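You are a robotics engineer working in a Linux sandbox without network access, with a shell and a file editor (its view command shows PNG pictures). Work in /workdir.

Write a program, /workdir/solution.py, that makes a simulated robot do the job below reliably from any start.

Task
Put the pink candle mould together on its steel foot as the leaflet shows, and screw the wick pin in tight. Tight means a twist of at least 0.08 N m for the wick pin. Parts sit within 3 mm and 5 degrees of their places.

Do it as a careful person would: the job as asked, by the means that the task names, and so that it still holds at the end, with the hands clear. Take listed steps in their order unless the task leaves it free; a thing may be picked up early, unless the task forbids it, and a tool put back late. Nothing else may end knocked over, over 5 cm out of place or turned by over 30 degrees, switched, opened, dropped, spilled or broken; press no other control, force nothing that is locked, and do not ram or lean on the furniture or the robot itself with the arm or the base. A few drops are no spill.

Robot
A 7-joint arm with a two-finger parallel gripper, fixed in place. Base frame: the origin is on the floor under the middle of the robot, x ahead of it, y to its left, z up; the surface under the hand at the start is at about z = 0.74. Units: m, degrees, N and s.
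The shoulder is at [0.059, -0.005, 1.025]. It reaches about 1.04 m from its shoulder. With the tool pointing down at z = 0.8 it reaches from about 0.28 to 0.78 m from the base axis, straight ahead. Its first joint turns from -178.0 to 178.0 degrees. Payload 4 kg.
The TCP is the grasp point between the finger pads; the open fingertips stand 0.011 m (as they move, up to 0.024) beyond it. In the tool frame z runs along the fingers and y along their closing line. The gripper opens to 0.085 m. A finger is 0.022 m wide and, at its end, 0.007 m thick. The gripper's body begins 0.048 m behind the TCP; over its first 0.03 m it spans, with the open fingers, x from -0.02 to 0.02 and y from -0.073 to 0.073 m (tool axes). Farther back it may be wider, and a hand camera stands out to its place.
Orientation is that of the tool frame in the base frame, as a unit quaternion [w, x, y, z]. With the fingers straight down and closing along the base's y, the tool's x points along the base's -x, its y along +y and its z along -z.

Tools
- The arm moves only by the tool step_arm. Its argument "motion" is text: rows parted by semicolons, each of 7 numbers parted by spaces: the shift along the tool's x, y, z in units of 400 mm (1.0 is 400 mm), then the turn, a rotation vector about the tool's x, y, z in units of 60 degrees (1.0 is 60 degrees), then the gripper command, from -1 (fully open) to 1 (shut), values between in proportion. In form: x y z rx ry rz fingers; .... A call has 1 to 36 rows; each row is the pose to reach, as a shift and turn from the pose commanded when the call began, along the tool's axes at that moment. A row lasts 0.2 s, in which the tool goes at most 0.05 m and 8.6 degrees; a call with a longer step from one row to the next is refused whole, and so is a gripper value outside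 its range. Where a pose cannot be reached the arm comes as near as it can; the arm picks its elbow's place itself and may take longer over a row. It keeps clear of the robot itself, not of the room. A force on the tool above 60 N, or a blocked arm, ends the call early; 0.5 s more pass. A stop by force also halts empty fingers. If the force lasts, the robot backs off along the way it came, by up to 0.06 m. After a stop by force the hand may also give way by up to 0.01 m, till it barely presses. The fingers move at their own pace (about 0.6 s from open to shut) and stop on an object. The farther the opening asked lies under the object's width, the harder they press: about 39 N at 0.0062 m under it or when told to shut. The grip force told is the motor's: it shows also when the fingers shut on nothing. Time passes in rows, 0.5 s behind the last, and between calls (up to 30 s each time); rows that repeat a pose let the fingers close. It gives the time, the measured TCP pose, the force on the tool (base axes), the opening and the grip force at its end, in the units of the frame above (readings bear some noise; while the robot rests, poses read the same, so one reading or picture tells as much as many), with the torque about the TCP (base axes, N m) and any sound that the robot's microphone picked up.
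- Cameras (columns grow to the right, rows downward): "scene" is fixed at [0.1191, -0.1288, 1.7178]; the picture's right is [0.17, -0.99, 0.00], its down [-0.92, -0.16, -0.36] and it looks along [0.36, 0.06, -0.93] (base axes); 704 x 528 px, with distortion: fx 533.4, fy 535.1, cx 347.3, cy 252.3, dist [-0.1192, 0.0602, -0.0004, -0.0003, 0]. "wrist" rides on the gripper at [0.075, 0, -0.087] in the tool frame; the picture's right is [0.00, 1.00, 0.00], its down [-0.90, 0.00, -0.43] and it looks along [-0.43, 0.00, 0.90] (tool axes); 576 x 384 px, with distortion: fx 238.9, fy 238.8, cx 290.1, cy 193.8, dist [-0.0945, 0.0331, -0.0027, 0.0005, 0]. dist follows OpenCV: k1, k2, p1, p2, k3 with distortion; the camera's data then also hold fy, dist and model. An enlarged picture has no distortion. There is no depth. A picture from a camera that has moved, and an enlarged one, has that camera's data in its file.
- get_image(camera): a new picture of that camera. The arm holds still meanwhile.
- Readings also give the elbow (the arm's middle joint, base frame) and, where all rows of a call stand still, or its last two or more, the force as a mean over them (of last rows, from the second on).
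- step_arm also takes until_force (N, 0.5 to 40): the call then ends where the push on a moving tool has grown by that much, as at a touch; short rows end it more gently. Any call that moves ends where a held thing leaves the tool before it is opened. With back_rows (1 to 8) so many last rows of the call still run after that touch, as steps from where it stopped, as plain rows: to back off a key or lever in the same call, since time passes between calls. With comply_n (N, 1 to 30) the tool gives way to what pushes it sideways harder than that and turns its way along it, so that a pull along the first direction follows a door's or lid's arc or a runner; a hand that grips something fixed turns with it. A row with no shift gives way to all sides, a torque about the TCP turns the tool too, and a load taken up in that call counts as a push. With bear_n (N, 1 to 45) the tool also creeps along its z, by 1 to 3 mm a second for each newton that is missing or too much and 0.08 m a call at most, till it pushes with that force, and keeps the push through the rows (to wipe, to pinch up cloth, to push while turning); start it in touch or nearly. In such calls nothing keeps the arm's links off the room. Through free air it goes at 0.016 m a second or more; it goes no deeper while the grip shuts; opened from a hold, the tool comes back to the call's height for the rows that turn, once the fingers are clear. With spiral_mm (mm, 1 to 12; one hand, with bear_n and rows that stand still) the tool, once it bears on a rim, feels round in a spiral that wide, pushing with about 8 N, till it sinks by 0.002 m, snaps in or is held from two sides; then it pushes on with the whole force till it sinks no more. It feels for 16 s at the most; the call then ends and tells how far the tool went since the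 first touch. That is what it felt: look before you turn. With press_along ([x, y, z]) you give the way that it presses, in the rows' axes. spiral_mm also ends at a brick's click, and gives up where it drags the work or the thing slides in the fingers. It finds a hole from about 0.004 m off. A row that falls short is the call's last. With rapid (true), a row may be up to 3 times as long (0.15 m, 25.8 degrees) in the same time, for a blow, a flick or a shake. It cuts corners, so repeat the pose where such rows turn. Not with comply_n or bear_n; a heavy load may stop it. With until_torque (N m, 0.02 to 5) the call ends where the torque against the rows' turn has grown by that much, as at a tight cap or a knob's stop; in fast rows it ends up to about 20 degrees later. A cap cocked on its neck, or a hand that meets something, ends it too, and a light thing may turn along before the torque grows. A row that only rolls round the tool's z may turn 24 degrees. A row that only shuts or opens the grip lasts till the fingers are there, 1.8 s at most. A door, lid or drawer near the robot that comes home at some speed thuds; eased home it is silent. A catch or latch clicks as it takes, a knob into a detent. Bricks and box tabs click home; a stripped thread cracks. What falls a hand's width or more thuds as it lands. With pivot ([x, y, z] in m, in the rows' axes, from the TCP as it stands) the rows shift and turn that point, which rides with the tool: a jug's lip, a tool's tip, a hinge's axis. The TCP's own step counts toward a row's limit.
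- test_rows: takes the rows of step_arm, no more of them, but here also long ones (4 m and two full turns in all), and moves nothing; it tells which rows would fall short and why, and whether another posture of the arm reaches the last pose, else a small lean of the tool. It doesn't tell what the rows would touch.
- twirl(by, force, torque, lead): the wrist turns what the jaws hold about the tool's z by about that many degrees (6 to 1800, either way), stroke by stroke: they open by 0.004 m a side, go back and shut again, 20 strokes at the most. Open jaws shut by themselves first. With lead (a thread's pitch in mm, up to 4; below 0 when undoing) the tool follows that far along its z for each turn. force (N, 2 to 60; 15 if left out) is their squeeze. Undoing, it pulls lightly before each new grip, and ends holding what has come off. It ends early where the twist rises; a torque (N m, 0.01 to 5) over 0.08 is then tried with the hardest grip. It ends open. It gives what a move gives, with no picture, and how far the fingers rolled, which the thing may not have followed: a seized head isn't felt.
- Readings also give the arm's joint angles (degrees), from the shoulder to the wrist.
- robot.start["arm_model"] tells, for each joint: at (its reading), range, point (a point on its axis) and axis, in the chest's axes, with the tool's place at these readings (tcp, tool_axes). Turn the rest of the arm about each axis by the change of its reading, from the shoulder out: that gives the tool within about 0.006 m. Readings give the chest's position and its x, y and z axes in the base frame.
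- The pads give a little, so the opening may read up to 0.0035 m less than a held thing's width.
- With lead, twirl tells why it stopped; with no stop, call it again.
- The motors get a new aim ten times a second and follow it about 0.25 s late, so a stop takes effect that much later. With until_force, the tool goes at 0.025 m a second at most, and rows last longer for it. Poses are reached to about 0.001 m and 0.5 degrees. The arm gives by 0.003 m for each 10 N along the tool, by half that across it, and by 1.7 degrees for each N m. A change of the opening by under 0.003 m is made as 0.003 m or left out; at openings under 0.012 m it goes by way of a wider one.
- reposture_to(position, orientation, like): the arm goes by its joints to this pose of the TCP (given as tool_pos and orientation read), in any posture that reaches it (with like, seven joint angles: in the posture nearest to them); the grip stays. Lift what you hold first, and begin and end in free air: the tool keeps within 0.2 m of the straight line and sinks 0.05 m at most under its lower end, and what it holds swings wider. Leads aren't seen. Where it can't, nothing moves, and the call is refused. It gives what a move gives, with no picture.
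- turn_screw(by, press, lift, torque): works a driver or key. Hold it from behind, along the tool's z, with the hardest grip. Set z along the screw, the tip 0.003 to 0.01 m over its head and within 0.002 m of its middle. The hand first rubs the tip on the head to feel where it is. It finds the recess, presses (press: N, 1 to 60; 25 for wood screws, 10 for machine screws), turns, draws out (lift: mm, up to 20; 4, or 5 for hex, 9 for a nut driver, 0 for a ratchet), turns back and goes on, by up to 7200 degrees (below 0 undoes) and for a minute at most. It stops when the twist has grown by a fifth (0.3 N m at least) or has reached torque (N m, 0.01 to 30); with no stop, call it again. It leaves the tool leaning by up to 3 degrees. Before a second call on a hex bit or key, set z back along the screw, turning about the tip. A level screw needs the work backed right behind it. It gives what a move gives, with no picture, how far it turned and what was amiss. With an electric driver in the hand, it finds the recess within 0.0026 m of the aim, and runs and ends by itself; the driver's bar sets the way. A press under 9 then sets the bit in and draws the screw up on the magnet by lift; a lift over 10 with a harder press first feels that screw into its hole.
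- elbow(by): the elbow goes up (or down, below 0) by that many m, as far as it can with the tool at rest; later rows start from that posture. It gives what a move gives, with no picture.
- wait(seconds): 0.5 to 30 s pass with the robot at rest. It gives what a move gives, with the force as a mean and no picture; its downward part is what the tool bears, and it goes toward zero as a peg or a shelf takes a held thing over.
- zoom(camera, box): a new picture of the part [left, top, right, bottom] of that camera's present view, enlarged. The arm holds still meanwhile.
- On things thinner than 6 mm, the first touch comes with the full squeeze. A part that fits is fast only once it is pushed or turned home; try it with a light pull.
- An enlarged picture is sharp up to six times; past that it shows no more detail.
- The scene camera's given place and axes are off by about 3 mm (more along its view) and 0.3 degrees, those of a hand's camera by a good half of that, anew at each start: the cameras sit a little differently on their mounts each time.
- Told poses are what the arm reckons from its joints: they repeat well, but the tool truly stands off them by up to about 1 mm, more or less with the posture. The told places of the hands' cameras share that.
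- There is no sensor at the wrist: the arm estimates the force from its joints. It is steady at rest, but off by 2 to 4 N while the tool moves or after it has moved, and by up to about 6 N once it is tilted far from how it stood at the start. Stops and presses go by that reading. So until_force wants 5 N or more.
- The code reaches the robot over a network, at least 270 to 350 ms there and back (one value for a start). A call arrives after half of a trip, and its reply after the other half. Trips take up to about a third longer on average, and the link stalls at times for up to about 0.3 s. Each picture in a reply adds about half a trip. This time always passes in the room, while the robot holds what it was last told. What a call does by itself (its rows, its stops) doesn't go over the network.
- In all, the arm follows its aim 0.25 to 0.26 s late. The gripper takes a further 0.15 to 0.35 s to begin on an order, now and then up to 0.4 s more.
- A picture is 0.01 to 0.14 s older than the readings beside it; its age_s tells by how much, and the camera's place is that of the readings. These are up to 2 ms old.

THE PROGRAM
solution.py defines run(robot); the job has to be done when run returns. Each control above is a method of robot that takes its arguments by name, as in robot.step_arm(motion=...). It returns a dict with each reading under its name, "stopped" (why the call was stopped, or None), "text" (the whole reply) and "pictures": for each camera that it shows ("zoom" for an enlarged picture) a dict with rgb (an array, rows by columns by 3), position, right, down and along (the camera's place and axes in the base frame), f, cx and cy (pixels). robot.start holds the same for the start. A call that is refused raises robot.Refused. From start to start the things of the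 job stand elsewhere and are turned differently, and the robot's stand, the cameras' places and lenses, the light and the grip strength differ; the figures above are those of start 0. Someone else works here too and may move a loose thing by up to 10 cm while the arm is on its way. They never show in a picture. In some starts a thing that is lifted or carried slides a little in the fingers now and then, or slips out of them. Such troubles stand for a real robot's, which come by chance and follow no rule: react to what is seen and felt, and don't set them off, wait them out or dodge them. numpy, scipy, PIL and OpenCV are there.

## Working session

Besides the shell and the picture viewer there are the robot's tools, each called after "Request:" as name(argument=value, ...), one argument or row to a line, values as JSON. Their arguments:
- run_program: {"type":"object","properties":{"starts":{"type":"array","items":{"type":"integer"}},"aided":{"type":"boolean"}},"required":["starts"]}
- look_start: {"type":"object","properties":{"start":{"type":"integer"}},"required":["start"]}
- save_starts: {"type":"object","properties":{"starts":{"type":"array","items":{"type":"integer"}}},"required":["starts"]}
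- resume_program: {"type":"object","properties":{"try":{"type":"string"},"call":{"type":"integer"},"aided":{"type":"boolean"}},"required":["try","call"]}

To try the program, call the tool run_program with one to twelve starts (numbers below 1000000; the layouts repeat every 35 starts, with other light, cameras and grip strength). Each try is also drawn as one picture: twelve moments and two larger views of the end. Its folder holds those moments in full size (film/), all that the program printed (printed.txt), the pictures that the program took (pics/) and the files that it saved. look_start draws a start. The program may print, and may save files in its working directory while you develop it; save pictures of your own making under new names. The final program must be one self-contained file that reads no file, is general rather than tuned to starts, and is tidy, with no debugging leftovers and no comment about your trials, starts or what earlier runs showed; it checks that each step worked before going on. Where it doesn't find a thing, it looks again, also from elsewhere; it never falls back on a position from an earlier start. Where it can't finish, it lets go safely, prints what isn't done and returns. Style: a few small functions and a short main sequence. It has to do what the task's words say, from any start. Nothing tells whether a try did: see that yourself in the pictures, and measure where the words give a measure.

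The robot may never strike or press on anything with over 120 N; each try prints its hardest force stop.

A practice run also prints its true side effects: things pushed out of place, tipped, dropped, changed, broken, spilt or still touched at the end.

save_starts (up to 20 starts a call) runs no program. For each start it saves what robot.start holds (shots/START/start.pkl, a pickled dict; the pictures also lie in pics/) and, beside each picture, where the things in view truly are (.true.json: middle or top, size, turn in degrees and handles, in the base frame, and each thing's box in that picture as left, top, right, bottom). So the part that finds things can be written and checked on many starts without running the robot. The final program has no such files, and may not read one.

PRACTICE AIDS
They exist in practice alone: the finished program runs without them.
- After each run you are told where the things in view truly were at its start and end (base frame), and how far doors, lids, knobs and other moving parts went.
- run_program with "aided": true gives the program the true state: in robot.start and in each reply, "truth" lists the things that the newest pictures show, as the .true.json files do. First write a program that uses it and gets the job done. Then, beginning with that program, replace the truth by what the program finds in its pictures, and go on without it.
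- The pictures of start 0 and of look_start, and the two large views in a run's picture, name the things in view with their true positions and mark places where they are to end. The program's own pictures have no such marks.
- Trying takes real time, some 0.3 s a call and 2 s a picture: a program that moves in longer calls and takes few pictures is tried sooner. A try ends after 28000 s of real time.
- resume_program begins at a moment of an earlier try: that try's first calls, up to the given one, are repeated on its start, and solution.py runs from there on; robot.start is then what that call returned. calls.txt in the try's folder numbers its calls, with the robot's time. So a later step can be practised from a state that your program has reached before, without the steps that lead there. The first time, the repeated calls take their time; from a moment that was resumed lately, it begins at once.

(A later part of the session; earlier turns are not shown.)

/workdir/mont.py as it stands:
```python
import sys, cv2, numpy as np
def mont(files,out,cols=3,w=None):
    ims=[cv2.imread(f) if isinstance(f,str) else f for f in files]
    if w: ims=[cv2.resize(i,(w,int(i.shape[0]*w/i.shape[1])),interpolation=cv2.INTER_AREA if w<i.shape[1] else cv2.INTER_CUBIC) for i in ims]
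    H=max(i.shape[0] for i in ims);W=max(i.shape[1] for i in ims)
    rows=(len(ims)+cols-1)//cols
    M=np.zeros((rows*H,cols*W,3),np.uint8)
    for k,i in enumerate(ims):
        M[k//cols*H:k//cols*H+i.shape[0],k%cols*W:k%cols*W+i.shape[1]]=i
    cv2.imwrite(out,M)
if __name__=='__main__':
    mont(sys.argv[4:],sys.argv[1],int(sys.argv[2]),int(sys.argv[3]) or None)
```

View /tmp/a.png

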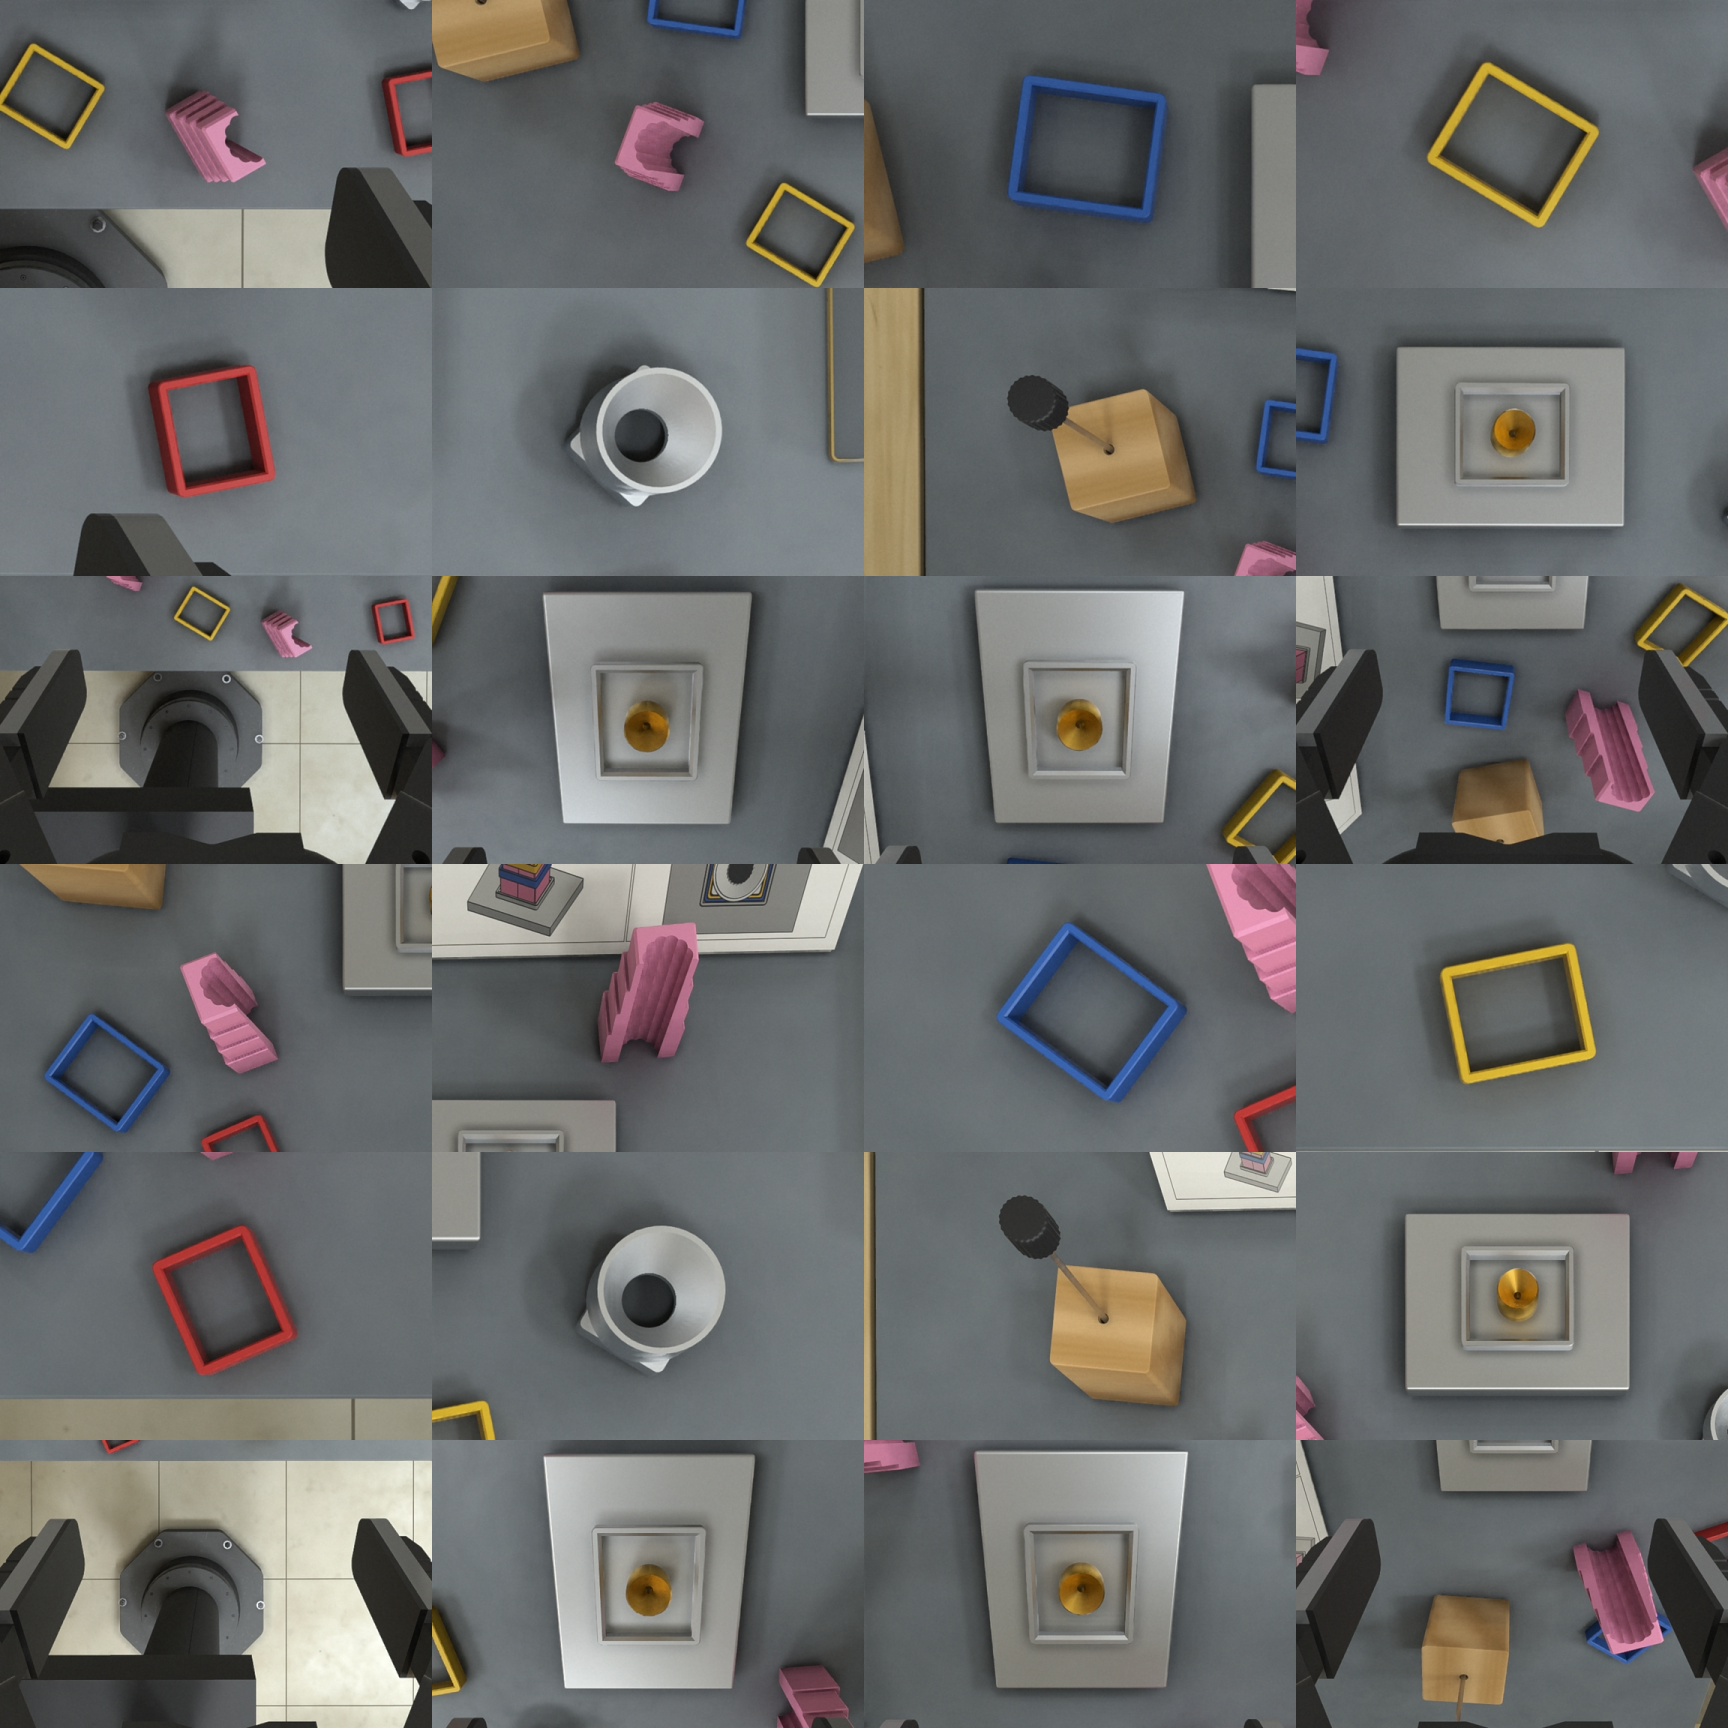

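```bash
cd /workdir; python3 - <<'E'
import pickle
s=pickle.load(open('shots/0/start.pkl','rb'))
print(s.keys()); print(s['text'][:600]); print(s.get('arm_model'))
E
cat shots/0/pics/*scene*.true.json | head -c 2500
cat > dev/lib1.py <<'E'
import numpy as np, cv2, pickle
from scipy.spatial.transform import Rotation as Rot
def pose(xyz=(0,0,0),yaw=0,pitch=0,roll=0):
    T=np.eye(4); T[:3,:3]=Rot.from_euler('ZYX',[yaw,pitch,roll],degrees=True).as_matrix(); T[:3,3]=xyz; return T
inv=np.linalg.inv
DOWN=pose(roll=180)
MOUNT=np.array([[0,-.9026,-.4305,75],[1,0,0,0],[0,-.4305,.9026,-87.7],[0,0,0,1]])
def up(T,h): return pose((0,0,h))@T
class Arm:
    def __init__(s,robot):
        s.robot=robot; s.open=85.2; s.take(robot.start); s.T=s.M; s.log=[]
    def take(s,r):
        s.r=r; q=r['orientation']; s.M=pose(np.array(r['tool_pos'])*1000); s.M[:3,:3]=Rot.from_quat([*q[1:],q[0]]).as_matrix(); return r
    def say(s,tag,T):
        r=s.r; print(tag,'t',r['t'],np.round(T[:3,3],1),'->',np.round(s.M[:3,3]-T[:3,3],1),np.round(Rot.from_matrix(s.M[:3,:3]@T[:3,:3].T).as_rotvec(degrees=True),1),'F',r['force'],'w',r['grip_width'],r['finger_force'],r['stopped'],r.get('sound',''))
    def move(s,*Ts,step=40,hold=0,tag='move',**kw):
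        rows=[]; A=np.eye(4)
        for T in Ts:
            B=inv(s.T)@T; w=Rot.from_matrix(A[:3,:3].T@B[:3,:3]).as_rotvec(degrees=True); d=B[:3,3]-A[:3,3]
            n=int(max(1,np.ceil(np.linalg.norm(d)/step),np.ceil(np.linalg.norm(w)/8)))
            for k in range(1,n+1):
                rows.append([*((A[:3,3]+d*k/n)/400),*(Rot.from_matrix(A[:3,:3])*Rot.from_rotvec(w*k/n,degrees=True)).as_rotvec(degrees=True)/60,1-2*s.open/85.2])
            A=B
        rows+=[rows[-1]]*hold
        r=s.take(s.robot.step_arm(motion='; '.join(' '.join(f'{v:.6f}' for v in r) for r in rows),**kw))
        s.say(tag,T); s.T=s.M if r['stopped'] else T
        return r
    def grip(s,w): s.open=w; return s.move(s.T,tag='grip')
    def repost(s,T,yaw):
        az=np.degrees(np.arctan2(T[1,3],T[0,3]-60)); q=Rot.from_matrix(T[:3,:3]).as_quat()
        s.take(s.robot.reposture_to(position=list(map(float,T[:3,3]/1000)),orientation=[float(q[3]),*map(float,q[:3])],like=[az,20,0,80,0,80,(yaw-az+180)%360-180])); s.T=T; s.say('repost',T)
    def zoom(s,X,size,tag=''):
        x=(inv(s.T@MOUNT)@[*X,1])[:3]; u=x[:2]/x[2]; r2=u@u; u=u*(1-.0945*r2+.0331*r2*r2)*238.9+[290,194]; h=size/2/x[2]*238.9
        box=[int(max(0,u[0]-h*1.5)),int(max(0,u[1]-h)),int(min(576,u[0]+h*1.5)),int(min(384,u[1]+h))]
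        r=s.robot.zoom(camera='wrist',box=box); pic=r['pictures']['zoom']
        s.log.append(dict(tag=tag,pic=pic,T=s.T.copy(),w=s.r['grip_width'],truth=r.get('truth'))); s.save()
        return r
    def save(s): pickle.dump(s.log,open('log.pkl','wb'))
def yawof(T): return np.degrees(np.arctan2(T[1,0],T[0,0]))
E
cat dev/lib1.py - > solution.py <<'E'
def run(robot):
    a=Arm(robot)
    foot=pose((558.3,-135,740),-90); mould=foot@pose((0,0,16))
    h2=pose((482,26,740),[t for t in robot.start['truth'] if 'half' in t['name'] and t['centre'][1]>0][0]['yaw'])@pose((-14.5,0,0))
    print(yawof(h2))
    half=pose((13,0,95))@DOWN
    jobs=[('half1',pose((407.4,-175.5,740),119.6),half,mould@pose(yaw=180)@pose((.3,0,0)),35,9),
          ('half2',h2,half,mould@pose((.3,0,0)),35,9),
          ('blue',pose((587,6,740),82),pose((0,0,3+20),0)@DOWN,mould@pose((0,0,30),180),54,65),
          ('yellow',pose((425,-62,740),59),pose((0,0,3+21),0)@DOWN,mould@pose((0,0,50),180),49,45),
          ('red',pose((415.2,-310,740),11),pose((0,0,3+22),0)@DOWN,mould@pose((0,0,70),180),44,25),
          ('funnel',pose((514,-301,740),-42.7),pose((0,0,12+20),0)@DOWN,mould@pose((0,0,85),0),54,10)]
    for name,P,G,Q,w,above in jobs:
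        print('==',name)
        a.open=w+16
        a.repost(up(P@G,190),yawof(P@G))
        a.move(up(P@G,50)); a.zoom((P@[0,0,10,1])[:3],110,name+' pre')
        a.move(P@G,step=10,until_force=10); a.grip(0); a.zoom((P@[0,0,10,1])[:3],110,name+' held0')
        a.move(up(P@G,170),step=25)
        a.repost(up(Q@G,above+60),yawof(Q@G))
        if name=='half2':
            a.move(up(Q@pose((4,0,0))@G,120),up(Q@pose((4,0,0))@G,22)); 
        a.move(up(Q@G,above+3),step=15); a.zoom((Q@[0,0,above,1])[:3],130,name+' hover')
        a.move(up(Q@G,-4),step=4,until_force=8); a.zoom((Q@[0,0,10,1])[:3],130,name+' down')
        a.grip(w+14); a.move(up(a.T,70),step=15); r=a.zoom((mould@[0,0,45,1])[:3],130,name+' after')
        print([(t['name'],t['centre'],t['yaw'],t['tilt']) for t in r['truth'] if name[:4] in t['name']])
        a.move(up(a.T,60))
E
```

```text
dict_keys(['stopped', 'text', 't', 'tool_pos', 'orientation', 'force', 'torque', 'grip_width', 'finger_force', 'joint angles', 'elbow', 'chest position', 'chest axes', 'pictures', 'arm_model'])
t: 0.0
tool_pos: [0.4197, 0.1513, 1.0873]
orientation: [0.001, 0.0, 1.0, -0.001]
force: [0.0, 0.0, 0.0]
torque: [0.0, 0.0, 0.0]
grip_width: 0.0852
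finger_force: 0.0
joint angles: [-9.5, 14.8, -42.2, 85.8, 10.1, 83.2, 147.0]
elbow: [0.161, -0.024, 1.4328]
chest position: [0.0002, 0.0, 1.0248]
chest axes: [[1.0, 0.0, 0.0], [0.0, 1.0, 0.0], [0.0, 0.0, 1.0]]
{'at': [-9.45, 14.82, -42.22, 85.77, 10.05, 83.21, 146.97], 'range': [[-175.0, 175.0], [-126.0, 126.0], [-175.0, 175.0], [2.0, 145.0], [-175.0, 175.0], [-117.0, 117.0], [-175.0, 175.0]], 'point': [[0.06, 0.0, -0.1284], [0.0591, -0.0053, 0.0], [0.1112, -0.0204, 0.2034], [0.1609, -0.0239, 0.4079], [0.3312, 0.0941, 0.3844], [0.4194, 0.1515, 0.372], [0.4195, 0.1515, 0.2045]], 'axis': [[0.0, 0.0, 1.0], [0.1642, 0.9864, 0.0], [-0.2523, 0.042, -0.9667], [-0.5192, 0.8372, 0.1719], [-0.8329, -0.5407, 0.1176], [-0.5447, 0.8387, -0.0015], [-0.0013, 0.0009, 1.0]], 'slides': [False, False, False, False, False, False, False], 'tcp': [0.4197, 0.1514, 0.0625], 'tool_axes': [[-1.0, 0.0005, -0.0013], [0.0005, 1.0, -0.0009], [0.0013, -0.0009, -1.0]]}
{"time_s": 0.0, "things": [{"name": "pink mould half", "centre": [0.4, -0.163, 0.786], "size": [0.029, 0.05, 0.092], "yaw": 120.0, "tilt": 0, "foot_top_z": [0.74, 0.832], "box": [379, 278, 406, 319]}, {"name": "pink mould half", "centre": [0.482, 0.026, 0.786], "size": [0.029, 0.05, 0.092], "yaw": 70.0, "tilt": 0, "foot_top_z": [0.74, 0.832], "box": [287, 221, 313, 262]}, {"name": "blue mould band", "centre": [0.587, 0.006, 0.746], "size": [0.062, 0.054, 0.012], "yaw": 82.0, "tilt": 0, "foot_top_z": [0.74, 0.752], "box": [302, 185, 339, 218]}, {"name": "yellow mould band", "centre": [0.425, -0.062, 0.746], "size": [0.057, 0.049, 0.012], "yaw": 59.0, "tilt": 0, "foot_top_z": [0.74, 0.752], "box": [320, 264, 359, 302]}, {"name": "red mould band", "centre": [0.415, -0.31, 0.746], "size": [0.052, 0.044, 0.012], "yaw": 11.0, "tilt": 0, "foot_top_z":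 [0.74, 0.752], "box": [456, 294, 483, 323]}, {"name": "mould funnel", "centre": [0.514, -0.301, 0.754], "size": [0.054, 0.054, 0.028], "yaw": -43.0, "tilt": 0, "foot_top_z": [0.74, 0.768], "box": [452, 242, 486, 275]}, {"name": "wick pin", "centre": [0.57, 0.128, 0.82], "size": [0.026, 0.026, 0.141], "yaw": 14.0, "tilt": 2, "foot_top_z": [0.75, 0.891], "box": [242, 157, 258, 191]}, {"name": "pin stand", "centre": [0.569, 0.129, 0.767], "size": [0.07, 0.07, 0.055], "yaw": -76.0, "tilt": 0, "foot_top_z": [0.74, 0.795], "box": [237, 173, 277, 218]}]}
```

Request:
run_program(
  starts=[0],
  aided=true,
)

```text
start 0: the program ran to its end; ended at 168 s after 97 calls; force stops 1, the hardest at 83 N; side effects: none; picture: runs/007_start0/film.png
truly, at the start (base frame, m): pink mould half middle [0.4, -0.163, 0.786], turned 120.0 degrees; pink mould half middle [0.482, 0.026, 0.786], turned 70.0 degrees; blue mould band middle [0.587, 0.006, 0.746], turned 82.0 degrees; yellow mould band middle [0.425, -0.062, 0.746], turned 59.0 degrees; red mould band middle [0.415, -0.31, 0.746], turned 11.0 degrees; mould funnel middle [0.514, -0.301, 0.754], turned -43.0 degrees; wick pin middle [0.57, 0.128, 0.82], turned 14.0 degrees; pin stand middle [0.569, 0.129, 0.767], turned -76.0 degrees
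truly, at the end (base frame, m): pink mould half middle [0.562, -0.035, 0.761], turned -90.0 degrees; pink mould half middle [0.545, -0.202, 0.768], turned 92.0 degrees; blue mould band middle [0.579, -0.081, 0.779], turned 116.0 degrees; yellow mould band middle [0.576, -0.176, 0.782], turned 116.0 degrees; red mould band middle [0.629, -0.19, 0.758], turned 98.0 degrees; mould funnel middle [0.645, -0.123, 0.762], turned -32.0 degrees; wick pin middle [0.57, 0.128, 0.82], turned 14.0 degrees; steel mould foot middle [0.558, -0.135, 0.757], turned -90.0 degrees; leaflet middle [0.793, -0.055, 0.873], turned -95.0 degrees; pin stand middle [0.569, 0.129, 0.767], turned -76.0 degrees; clear ribboned lid middle [0.61, -0.462, 0.767], turned 1.0 degrees
 [-0.1 -0.2  0. ] F [2.1, -0.6, -0.3] w 0.0627 0.1 None 
move t 118.2 [ 415.2 -310.   815. ] -> [ 0.1 -0.1 -0.1] [-0.1 -0.2  0.1] F [0.3, -0.9, 0.6] w 0.06 0.1 None 
move t 121.5 [ 415.2 -310.   765. ] -> [-0.1 -0.1  0.1] [-0.1 -0.2  0.1] F [-0.2, -0.1, 1.2] w 0.0597 0.1 None 
grip t 123.3 [ 415.2 -310.   765. ] -> [-0.1 -0.1  0.4] [-0.1 -0.2  0.1] F [-0.3, -0.1, 1.2] w 0.0441 39.2 None 
move t 126.0 [ 415.2 -310.   935. ] -> [-0.3 -0.2  0.5] [-0.1 -0.2  0.1] F [0.0, -1.1, 0.4] w 0.0441 38.9 None 
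repost t 129.7 [ 558.3 -135.   936. ] -> [-0.2  0.1  0. ] [ 0.1 -0.1  0.2] F [1.0, -0.4, 1.0] w 0.0441 38.6 None 
move t 131.3 [ 558.3 -135.   879. ] -> [-0.1 -0.1 -0.6] [ 0.1 -0.1  0.2] F [1.1, 0.3, 1.5] w 0.0441 38.7 None 
move t 134.1 [ 558.3 -135.   847. ] -> [-0.5 -0.1 -0.3] [ 0.1 -0.1  0.2] F [1.2, -0.2, 1.0] w 0.0441 39.1 None 
grip t 135.9 [ 558.3 -135.   847. ] -> [-0.4  0.   0. ] [ 0.1 -0.1  0.2] F [1.2, -0.3, 1.1] w 0.0579 0.0 None 
move t 137.7 [ 558.3 -135.   917. ] -> [-0.2  0.   0. ] [ 0.1 -0.1  0.2] F [1.1, -0.6, 1.0] w 0.0576 0.1 None 
[('red mould band', [0.557, -0.134, 0.814], 90.0, 12)]
move t 139.3 [ 558.3 -135.   977. ] -> [-0.3  0.  -0.1] [ 0.2 -0.2  0.2] F [1.0, -0.5, 0.3] w 0.0576 0.0 None 
== funnel
repost t 145.7 [ 514. -301.  962.] -> [-0.1  0.1 -0.2] [ 0.2 -0.1 -0. ] F [0.0, 0.4, 0.4] w 0.0576 0.0 None 
move t 147.2 [ 514. -301.  822.] -> [-0.3 -0.4 -0.3] [ 0.2 -0.1  0.1] F [1.5, -0.2, 1.5] w 0.0699 0.1 None 
move t 150.5 [ 514. -301.  772.] -> [-0.2 -0.4  0.1] [ 0.2 -0.1  0.1] F [1.3, -0.6, -0.2] w 0.0696 0.1 None 
grip t 152.3 [ 514. -301.  772.] -> [-0.2 -0.4  0.1] [ 0.1 -0.   0.1] F [1.3, -0.6, -0.4] w 0.054 38.6 None 
move t 155.0 [ 514. -301.  942.] -> [ 0.  -0.2  0.4] [ 0.1 -0.   0.1] F [0.6, -0.9, 0.4] w 0.054 39.1 None 
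repost t 159.1 [ 558.3 -135.   943. ] -> [0.2 0.5 0.2] [-0.1 -0.1 -0. ] F [1.1, -0.6, 0.2] w 0.054 38.5 None 
move t 160.6 [ 558.3 -135.   886. ] -> [ 0.1 -0.2  0.2] [-0.1 -0.2 -0. ] F [0.6, -0.9, 0.7] w 0.054 38.8 None 
move t 162.9 [ 558.3 -135.   869. ] -> [-0.1 -0.2 -0.6] [-0.1 -0.1 -0. ] F [1.6, -0.4, 0.3] w 0.054 38.4 None 
grip t 164.7 [ 558.3 -135.   869. ] -> [ 0.1 -0.3  0.3] [-0.1 -0.1 -0. ] F [1.6, -0.4, 0.8] w 0.0681 0.1 None 
move t 166.5 [ 558.3 -135.   939. ] -> [-0.3 -0.3  0.9] [-0.1 -0.2 -0. ] F [0.8, -1.3, 0.3] w 0.0681 0.0 None 
[('mould funnel', [0.645, -0.123, 0.762], -32.0, 20)]
move t 168.1 [ 558.3 -135.   999. ] -> [-0.3  0.3 -0.2] [-0.1 -0.2 -0. ] F [0.7, -0.3, 0.5] w 0.0681 0.0 None
```

```bash
cd /workdir; head -40 runs/007_start0/printed.txt; python3 - <<'E'
import pickle,cv2,sys
sys.path.insert(0,'.')
from mont import mont
L=pickle.load(open(f'runs/007_start0/log.pkl','rb'))
print([l['tag'] for l in L])
mont([l['pic']['rgb'][:,:,::-1].copy() for l in L[:15]],'/tmp/a.png',5,350)
E
```

```text
70.0
== half1
repost t 2.6 [ 401.  -164.2 1025. ] -> [-0.7  0.1 -0.2] [-0.1 -0.1 -0.3] F [1.4, -0.8, 1.3] w 0.0852 0.1 None 
move t 4.2 [ 401.  -164.2  885. ] -> [ 0.5 -0.4  0.1] [-0.1  0.1 -0. ] F [1.1, 0.2, 2.2] w 0.0513 0.0 None 
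move t 7.5 [ 401.  -164.2  835. ] -> [-0.2 -0.2 -0.1] [-0.3  0.  -0.1] F [-0.3, -0.6, 0.9] w 0.0513 0.0 None 
grip t 9.3 [ 401.  -164.2  835. ] -> [-0.2 -0.2  0.3] [-0.3  0.  -0.1] F [-0.6, -0.3, 1.5] w 0.0348 39.2 None 
move t 12.0 [ 401.  -164.2 1005. ] -> [-0.5 -0.   0.5] [-0.3  0.  -0.1] F [1.1, 0.0, -0.1] w 0.0348 38.8 None 
repost t 15.4 [ 558.3 -121.7  920. ] -> [ 0.4 -0.  -0.3] [ 0.2 -0.1 -0.2] F [0.9, -0.4, -0.3] w 0.0348 38.4 None 
move t 16.9 [ 558.3 -121.7  863. ] -> [-0.3  0.1 -0.7] [ 0.  -0.2  0.1] F [0.2, -0.9, 1.4] w 0.0348 39.3 None 
move t 19.1 [ 558.3 -121.7  847. ] -> [ 0.1 -0.7  8.8] [ 0.1 -0.2  0.1] F [0.7, 1.0, -0.6] w 0.0348 38.3 stopped in row 4: the force on the tool changed by as much as was asked; the commanded pose now lies on the row's line, as far along as the tool got 
grip t 20.9 [ 558.4 -122.4  855.8] -> [-0.1  0.9  0.8] [-0.1  0.1 -0. ] F [0.4, 1.2, 1.3] w 0.0492 0.0 None 
move t 22.7 [ 558.4 -122.4  925.8] -> [0.2 1.  0.9] [-0.1  0.1 -0. ] F [0.8, 0.1, 0.1] w 0.0492 0.1 None 
[('pink mould half', [0.559, -0.12, 0.802], 90.0, 0), ('pink mould half', [0.482, 0.026, 0.786], 70.0, 0)]
move t 24.3 [ 558.4 -122.4  985.8] -> [-0.2  0.9  1.1] [-0.1 -0.1 -0.1] F [0.9, 0.0, 0.0] w 0.0492 0.0 None 
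== half2
repost t 26.9 [ 481.5   24.6 1025. ] -> [0.1 0.1 0.3] [ 0.1 -0.1  0.2] F [0.4, 0.2, -0.5] w 0.0492 0.0 None 
move t 28.5 [481.5  24.6 885. ] -> [ 0.1  0.3 -0.5] [0.1 0.1 0.2] F [1.5, -1.3, 0.7] w 0.0492 0.1 None 
move t 31.8 [481.5  24.6 835. ] -> [-0.2  0.  -0.3] [0.1 0.1 0.2] F [1.6, -0.4, 1.7] w 0.0492 0.0 None 
grip t 33.8 [481.5  24.6 835. ] -> [0.  0.  0.1] [ 0.1 -0.1  0.2] F [1.7, -1.0, 1.3] w 0.0351 38.2 None 
move t 36.5 [ 481.5   24.6 1005. ] -> [-0.4  0.2  0.1] [ 0.1 -0.1  0.2] F [0.9, -0.5, -1.1] w 0.0351 38.5 None 
repost t 44.0 [ 558.3 -148.3  920. ] -> [ 2.9  0.4 21.6] [ 0.6 -0.5  0.2] F [-1.7, 1.5, 33.8] w 0.0351 39.2 None 
move t 45.8 [ 558.3 -152.3  873. ] -> [ 9.4 -8.3 86.7] [ 0.  -2.8  0.2] F [-1.2, -1.4, 19.9] w 0.0348 38.7 stopped in row 5: the force on the tool passed its limit at 83 N (the readings are from after the stop); the commanded pose is now the measured one 
move t 48.0 [ 558.3 -148.3  863. ] -> [-5.6 -3.9  6.2] [1.1 1.2 0.2] F [-5.3, -7.2, 46.4] w 0.0348 39.1 None 
move t 49.8 [ 558.3 -148.3  847. ] -> [-3.9 -3.  22.4] [1.7 1.1 0.5] F [-0.5, 1.5, 3.4] w 0.0348 38.4 stopped in row 3: the force on the tool changed by as much as was asked; the commanded pose now lies on the row's line, as far along as the tool got 
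grip t 51.6 [ 554.4 -151.3  869.4] -> [-0.2 -1.1 -1.6] [-0.   0.  -0.2] F [-0.1, -0.8, 0.8] w 0.0495 0.1 None 
move t 53.4 [ 554.4 -151.3  939.4] -> [-0.2 -1.2 -0.9] [-0.2  0.2 -0.2] F [0.3, -0.1, 0.8] w 0.0495 0.0 None 
[('pink mould half', [0.556, -0.05, 0.763], -90.0, 112), ('pink mould half', [0.545, -0.201, 0.768], 92.0, 109)]
move t 55.0 [ 554.4 -151.3  999.4] -> [ 0.  -1.3 -0.7] [-0.2  0.2 -0.2] F [0.1, -0.6, 0.1] w 0.0495 0.1 None 
== blue
repost t 63.5 [587.   6. 953.] -> [-0.5  0.3 -0.6] [-0.1  0.1  0.1] F [0.5, -0.6, 1.3] w 0.0495 0.0 None 
move t 65.0 [587.   6. 813.] -> [-0.4  0.   0.4] [-0.1  0.1  0.1] F [0.5, -1.1, 1.9] w 0.0705 0.0 None 
move t 68.3 [587.   6. 763.] -> [0.1 0.1 0.2] [-0.1  0.1  0.1] F [2.1, -1.0, 1.5] w 0.0705 0.1 None 
grip t 70.1 [587.   6. 763.] -> [-0.4  0.2  0.1] [-0.1  0.1  0.1] F [1.5, -1.0, 1.8] w 0.0543 38.7 None 
move t 72.8 [587.   6. 933.] -> [-0.2 -0.4  0.6] [-0.2  0.  -0. ] F [1.2, -1.0, -0.2] w 0.0543 38.9 None 
repost t 74.8 [ 558.3 -135.   934. ] -> [ 0.1  0.  -0.1] [ 0.1  0.1 -0. ] F [1.2, -0.6, -0.3] w 0.0543 38.2 None 
move t 76.4 [ 558.3 -135.   877. ] -> [-0.3  0.4 -0.1] [ 0.1  0.1 -0. ] F [0.3, -0.6, 0.1] w 0.0543 38.4 None 
move t 81.2 [ 558.3 -135.   805. ] -> [0.1 0.1 2.2] [ 0.4  0.1 -0. ] F [0.7, -1.3, 5.9] w 0.0543 38.9 None 
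grip t 83.5 [ 558.3 -135.   805. ] -> [-0.1  0.1  2. ] [ 0.6  0.1 -0. ] F [0.8, -1.4, 1.9] w 0.0681 0.0 None 
move t 85.3 [ 558.3 -135.   875. ] -> [-0.3 -0.2  0.6] [-0.  0. -0.] F [-0.6, -0.6, 1.3] w 0.0681 0.0 None 
[('blue mould band', [0.558, -0.103, 0.789], 93.0, 16)]
['half1 pre', 'half1 held0', 'half1 hover', 'half1 down', 'half1 after', 'half2 pre', 'half2 held0', 'half2 hover', 'half2 down', 'half2 after', 'blue pre', 'blue held0', 'blue hover', 'blue down', 'blue after', 'yellow pre', 'yellow held0', 'yellow hover', 'yellow down', 'yellow after', 'red pre', 'red held0', 'red hover', 'red down', 'red after', 'funnel pre', 'funnel held0', 'funnel hover', 'funnel down', 'funnel after']
```

View /tmp/a.png

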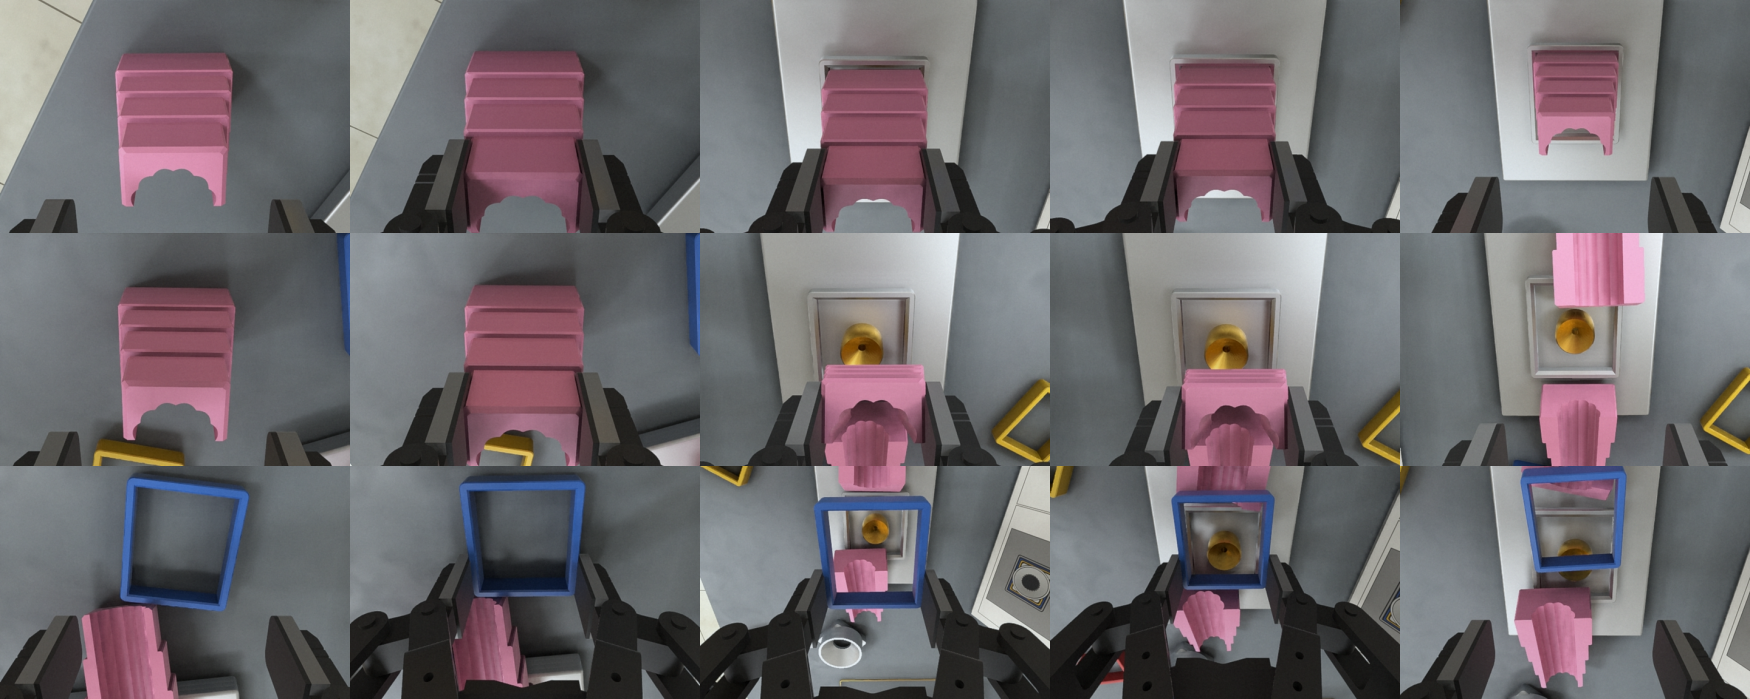

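```bash
cd /workdir; python3 - <<'E'
s=open('dev/lib1.py').read()
s=s.replace("s.say(tag,T); s.T=s.M if r['stopped'] else T","""s.say(tag,T)
        if not r['stopped']: s.T=T
        elif 'on the row' in r['stopped']:
            d=T[:3,3]-s.T[:3,3]; k=(s.M[:3,3]-s.T[:3,3])@d/(d@d); s.T=pose(d*(k-1))@T
        else: s.T=s.M""").replace("r['stopped'],r.get('sound','')","(r['stopped'] or '')[:60],r.get('sound','')")
open('dev/lib1.py','w').write(s)
E
cat dev/lib1.py - > solution.py <<'E'
def run(robot):
    a=Arm(robot)
    foot=pose((558.3,-135,740),-90); mould=foot@pose((0,0,16))
    h2=pose((482,26,740),70)@pose((-14.5,0,0))
    half=pose((13,0,95))@DOWN
    jobs=[('half1',pose((407.4,-175.5,740),119.6),half,mould@pose(yaw=180)@pose((.2,0,0)),35,18),
          ('half2',h2,half,mould@pose((.2,0,0)),35,18),
          ('blue',pose((587,6,740),82),pose((0,0,3+20),0)@DOWN,mould@pose((0,0,30),180),54,65),
          ('yellow',pose((425,-62,740),59),pose((0,0,3+21),0)@DOWN,mould@pose((0,0,50),180),49,45),
          ('red',pose((415.2,-310,740),11),pose((0,0,3+22),0)@DOWN,mould@pose((0,0,70),180),44,25),
          ('funnel',pose((514,-301,740),-42.7),pose((0,0,12+20),0)@DOWN,mould@pose((0,0,85),0),54,10)]
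    for name,P,G,Q,w,above in jobs:
        print('==',name)
        a.open=w+16
        a.repost(up(P@G,190),yawof(P@G))
        a.move(up(P@G,50)); a.zoom((P@[0,0,10,1])[:3],110,name+' pre')
        a.move(P@G,step=10,until_force=10); a.grip(0); a.zoom((P@[0,0,10,1])[:3],110,name+' held0')
        a.move(up(P@G,190),step=25)
        a.repost(up(Q@G,P[2,3]+190-Q[2,3]),yawof(Q@G))
        if name=='half2':
            a.move(up(Q@pose((4,0,0))@G,120),up(Q@pose((4,0,0))@G,22)); 
        a.move(up(Q@G,above+3),step=15); a.zoom((Q@[0,0,above,1])[:3],130,name+' hover')
        a.move(up(Q@G,-4),step=2,until_force=8); a.zoom((Q@[0,0,10,1])[:3],130,name+' down')
        print(a.r['text'])
        a.grip(w+14); a.move(up(a.T,70),step=15); r=a.zoom((mould@[0,0,45,1])[:3],130,name+' after')
        print([(t['name'],t['centre'],t['yaw'],t['tilt']) for t in r['truth'] if name[:4] in t['name']])
        a.move(up(a.T,60))
    print('== pin')
    top=pose((571.5,126.5,890.2))
    G=top@pose((0,0,9),0)@DOWN
    a.open=44; a.repost(up(G,110),0); a.move(up(G,45)); a.zoom((570,128,840),130,'pin pre')
    a.move(G,step=10,until_force=10); a.grip(0); a.zoom((570,128,830),130,'pin held0')
    a.move(up(G,70),step=10); a.zoom((570,128,880),130,'pin lifted')
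    Q=mould@pose((0,0,113+141+9),90)@DOWN
    a.move(up(G,Q[2,3]+20-G[2,3]),step=20); a.move(up(Q,20),step=30); a.zoom((558,-135,900),130,'pin hover')
E
```

```text
(no output)
```

Request:
run_program(
  starts=[0],
  aided=true,
)

```text
start 0: the program ran to its end; ended at 206 s after 108 calls; force stops 0; side effects: sm pin is still touched; picture: runs/008_start0/film.png
truly, at the start (base frame, m): pink mould half middle [0.4, -0.163, 0.786], turned 120.0 degrees; pink mould half middle [0.482, 0.026, 0.786], turned 70.0 degrees; blue mould band middle [0.587, 0.006, 0.746], turned 82.0 degrees; yellow mould band middle [0.425, -0.062, 0.746], turned 59.0 degrees; red mould band middle [0.415, -0.31, 0.746], turned 11.0 degrees; mould funnel middle [0.514, -0.301, 0.754], turned -43.0 degrees; wick pin middle [0.57, 0.128, 0.82], turned 14.0 degrees; pin stand middle [0.569, 0.129, 0.767], turned -76.0 degrees
truly, at the end (base frame, m): pink mould half middle [0.558, -0.12, 0.802], turned 90.0 degrees; pink mould half middle [0.558, -0.149, 0.802], turned -90.0 degrees; blue mould band middle [0.558, -0.135, 0.792], turned 90.0 degrees; yellow mould band middle [0.558, -0.135, 0.812], turned 90.0 degrees; red mould band middle [0.558, -0.135, 0.832], turned 90.0 degrees; mould funnel middle [0.558, -0.135, 0.854], turned -90.0 degrees; wick pin middle [0.556, -0.134, 0.959], turned 15.0 degrees; steel mould foot middle [0.558, -0.135, 0.757], turned -90.0 degrees; leaflet middle [0.793, -0.055, 0.873], turned -95.0 degrees; pin stand middle [0.569, 0.128, 0.767], turned -76.0 degrees; clear ribboned lid middle [0.61, -0.462, 0.767], turned 1.0 degrees
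.0, 0)]
move t 156.0 [ 558.3 -135.   981.3] -> [-0.2  0.  -0.2] [ 0.   0.  -0.2] F [0.5, -0.6, 0.1] w 0.0576 0.2  
== funnel
repost t 162.6 [ 514. -301.  962.] -> [-0.1  0.   0.4] [ 0.2 -0.2 -0.1] F [1.0, -0.7, 1.0] w 0.0576 0.0  
move t 164.2 [ 514. -301.  822.] -> [0.  0.2 0.2] [ 0.2 -0.2 -0.1] F [0.6, -1.9, 0.7] w 0.0699 0.0  
move t 167.4 [ 514. -301.  772.] -> [ 0.2  0.3 -0.2] [ 0.2 -0.2 -0.1] F [0.4, 0.1, 1.5] w 0.0696 0.1  
grip t 169.3 [ 514. -301.  772.] -> [0.1 0.2 0. ] [ 0.2 -0.2 -0.1] F [0.5, 0.1, 1.6] w 0.054 38.5  
move t 172.1 [ 514. -301.  962.] -> [ 0.   0.1 -0.3] [ 0.2 -0.1 -0.1] F [0.4, -1.0, -0.6] w 0.054 38.5  
repost t 176.5 [ 558.3 -135.   962. ] -> [-0.2  0.4  0.3] [-0.1 -0.2  0.1] F [1.0, -1.1, 0.8] w 0.054 38.7  
move t 178.5 [ 558.3 -135.   886. ] -> [-0.1  0.2 -0.4] [-0.1 -0.1  0.1] F [-0.1, -1.4, 1.1] w 0.054 38.2  
move t 181.5 [ 558.3 -135.   869. ] -> [0.3 0.1 3.1] [ 0.  -0.3  0.1] F [1.2, 0.0, 5.6] w 0.054 39.0  
t: 181.5
tool_pos: [0.5586, -0.1349, 0.8721]
orientation: [-0.002, 0.708, -0.707, 0.002]
force: [1.2, 0.0, 5.6]
torque: [0.25, 0.27, 0.19]
grip_width: 0.054
finger_force: 39.0
joint angles: [-13.9, 37.4, 2.3, 87.0, -1.8, 55.4, -73.1]
elbow: [0.3068, -0.0668, 1.359]
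joints allow a turn about the tool's z of: [150.0, -300.0]
chest position: [0.0001, 0.0, 1.0248]
chest axes: [[1.0, 0.0, 0.0001], [0.0, 1.0, 0.0], [-0.0001, 0.0, 1.0]]
grip t 183.7 [ 558.3 -135.   869. ] -> [0.2 0.1 3.1] [-0.1 -0.2  0.1] F [1.3, -0.9, 0.4] w 0.0681 0.1  
move t 185.5 [ 558.3 -135.   939. ] -> [-0.2 -0.2 -0.2] [-0.1 -0.2  0.1] F [0.6, 0.0, -0.3] w 0.0681 0.0  
[('mould funnel', [0.558, -0.135, 0.854], -90.0, 0)]
move t 187.2 [ 558.3 -135.   999. ] -> [-0.3  0.   0.5] [-0.1 -0.2  0.1] F [1.0, -0.5, 0.3] w 0.0681 0.2  
== pin
repost t 191.2 [ 571.5  126.5 1009.2] -> [-0.1  0.8 -0.3] [-0.3  0.   0. ] F [0.5, -0.3, 0.7] w 0.0681 0.0  
move t 192.9 [571.5 126.5 944.2] -> [0.1 0.6 0.1] [-0.2 -0.  -0.1] F [1.4, 0.2, 1.1] w 0.0441 0.1  
move t 196.0 [571.5 126.5 899.2] -> [0.1 0.6 0. ] [-0.2  0.   0. ] F [0.5, 0.0, 0.5] w 0.0441 0.1  
grip t 198.0 [571.5 126.5 899.2] -> [0.  0.6 0. ] [-0.3  0.   0. ] F [0.5, -0.2, 0.8] w 0.0252 38.9  
move t 200.8 [571.5 126.5 969.2] -> [-0.1 -0.1 -0.1] [-0.3 -0.  -0.1] F [1.2, -0.9, 0.7] w 0.0252 38.9  
move t 203.0 [ 571.5  126.5 1039. ] -> [-0.5  0.   0.3] [-0.3 -0.  -0.1] F [0.9, 0.6, 1.3] w 0.0252 39.0  
move t 205.6 [ 558.3 -135.  1039. ] -> [ 0.1 -0.7 -0.1] [0.1 0.  0. ] F [0.9, -1.1, 0.0] w 0.0252 39.1
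```

```bash
cd /workdir; grep -E "==|^move|mould" runs/008_start0/printed.txt | grep -B1 -A1 -E "==|stopped|mould" | cut -c1-170 | head -60; grep -E "^move t" runs/008_start0/printed.txt | awk 'NR%7==0' | head -0; python3 - <<'E'
import pickle,cv2,sys
sys.path.insert(0,'.')
from mont import mont
L=pickle.load(open(f'runs/008_start0/log.pkl','rb'))
mont([l['pic']['rgb'][:,:,::-1].copy() for l in L[5:]],'/tmp/a.png',5,360)
E
```

```text
== half1
move t 4.2 [ 401.  -164.2  885. ] -> [ 0.5  0.3 -0.4] [-0.   0.   0.1] F [1.3, -0.1, 2.2] w 0.0513 0.0  
--
move t 18.1 [ 558.3 -121.8  872. ] -> [ 0.  -0.5 -0.5] [0.2 0.  0.2] F [-0.4, -0.5, -1.6] w 0.0348 38.6  
move t 22.2 [ 558.3 -121.8  847. ] -> [ 0.2 -0.3  4.4] [0.2 0.  0.2] F [0.0, -0.2, 2.2] w 0.0348 38.3 stopped in row 13: the force on the tool changed by as much  
move t 25.8 [ 558.3 -121.8  921.4] -> [-0.4  0.2 -0.3] [0.2 0.  0.2] F [0.2, -0.1, 0.3] w 0.0492 0.0  
[('pink mould half', [0.558, -0.12, 0.802], 90.0, 0), ('pink mould half', [0.482, 0.026, 0.786], 70.0, 0)]
move t 27.4 [ 558.3 -121.8  981.4] -> [-0.2  0.1  0.2] [0.2 0.  0.2] F [0.1, -1.0, -0.5] w 0.0492 0.1  
== half2
move t 32.0 [481.5  24.6 885. ] -> [-0.2 -0.3  0.3] [0.2 0.1 0.3] F [0.8, -0.8, 0.1] w 0.0492 0.0  
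--
move t 50.7 [ 558.3 -148.2  872. ] -> [ 0.5 -0.1  0.5] [ 0.2 -0.  -0. ] F [0.5, -0.4, 0.2] w 0.0348 39.2  
move t 54.4 [ 558.3 -148.2  847. ] -> [-0.2 -0.3  7.5] [ 0.2 -0.  -0. ] F [-0.5, -0.5, 1.5] w 0.0348 39.0 stopped in row 13: the force on the tool changed by as much  
move t 58.0 [ 558.3 -148.2  924.5] -> [ 0.5 -0.4  0.5] [ 0.2 -0.  -0. ] F [1.3, -0.4, 0.4] w 0.0492 0.1  
[('pink mould half', [0.558, -0.12, 0.802], 90.0, 0), ('pink mould half', [0.558, -0.149, 0.802], -90.0, 0)]
move t 59.8 [ 558.3 -148.2  984.5] -> [-0.2  0.1  0.1] [ 0.2 -0.  -0. ] F [1.7, -0.2, -0.1] w 0.0492 0.2  
== blue
move t 70.1 [587.   6. 813.] -> [ 0.   0.2 -0.6] [0.1 0.1 0.1] F [0.7, 0.6, -0.4] w 0.0705 0.0  
--
move t 82.3 [ 558.3 -135.   877. ] -> [ 0.4  0.  -0.5] [-0.2 -0.2 -0.1] F [0.7, -1.1, 0.0] w 0.054 38.4  
move t 90.7 [ 558.3 -135.   805. ] -> [0.  0.1 7.8] [ 0.  -0.2 -0. ] F [0.8, -0.3, 2.2] w 0.054 38.2 stopped in row 36: the force on the tool changed by as much  
move t 94.3 [ 558.3 -135.   882.8] -> [ 0.4 -0.1  0. ] [ 0.  -0.2 -0. ] F [0.1, 0.0, 1.7] w 0.0681 0.1  
[('blue mould band', [0.558, -0.135, 0.792], 90.0, 0)]
move t 95.9 [ 558.3 -135.   942.8] -> [-0.1  0.3 -0.5] [ 0.  -0.2 -0. ] F [1.0, 0.3, 1.4] w 0.0675 0.1  
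== yellow
move t 100.8 [425. -62. 814.] -> [-0.2  0.7  0.1] [0.1 0.1 0.2] F [-0.2, 0.6, -0.1] w 0.0648 0.1  
--
move t 124.6 [ 558.3 -135.   896. ] -> [-0.2 -0.3  0.4] [-0.   0.   0.2] F [0.6, -1.1, -0.2] w 0.0627 0.1  
[('yellow mould band', [0.558, -0.135, 0.812], 90.0, 0)]
move t 126.3 [ 558.3 -135.   956. ] -> [-0.2 -0.1  0.3] [-0.1 -0.1  0.2] F [0.9, -0.8, 0.5] w 0.0627 0.0  
== red
move t 131.9 [ 415.2 -310.   815. ] -> [ 0.5 -0.3  0.1] [ 0.1 -0.1  0.3] F [1.2, 0.0, -0.4] w 0.06 0.0  
--
move t 146.0 [ 558.3 -135.   879. ] -> [-0.2  0.2 -0.6] [ 0.1  0.1 -0.2] F [0.8, -1.4, -0.2] w 0.0441 38.6  
move t 150.7 [ 558.3 -135.   847. ] -> [0.1 0.4 4.3] [-0.1  0.1 -0.2] F [0.7, 0.4, 1.8] w 0.0441 39.3 stopped in row 16: the force on the tool changed by as much  
move t 154.3 [ 558.3 -135.   921.3] -> [-0.3  0.1 -0.1] [ 0.   0.  -0.2] F [1.3, -0.7, 0.3] w 0.0576 0.0  
[('red mould band', [0.558, -0.135, 0.832], 90.0, 0)]
move t 156.0 [ 558.3 -135.   981.3] -> [-0.2  0.  -0.2] [ 0.   0.  -0.2] F [0.5, -0.6, 0.1] w 0.0576 0.2  
== funnel
move t 164.2 [ 514. -301.  822.] -> [0.  0.2 0.2] [ 0.2 -0.2 -0.1] F [0.6, -1.9, 0.7] w 0.0699 0.0  
--
move t 185.5 [ 558.3 -135.   939. ] -> [-0.2 -0.2 -0.2] [-0.1 -0.2  0.1] F [0.6, 0.0, -0.3] w 0.0681 0.0  
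[('mould funnel', [0.558, -0.135, 0.854], -90.0, 0)]
move t 187.2 [ 558.3 -135.   999. ] -> [-0.3  0.   0.5] [-0.1 -0.2  0.1] F [1.0, -0.5, 0.3] w 0.0681 0.2  
== pin
move t 192.9 [571.5 126.5 944.2] -> [0.1 0.6 0.1] [-0.2 -0.  -0.1] F [1.4, 0.2, 1.1] w 0.0441 0.1  
```

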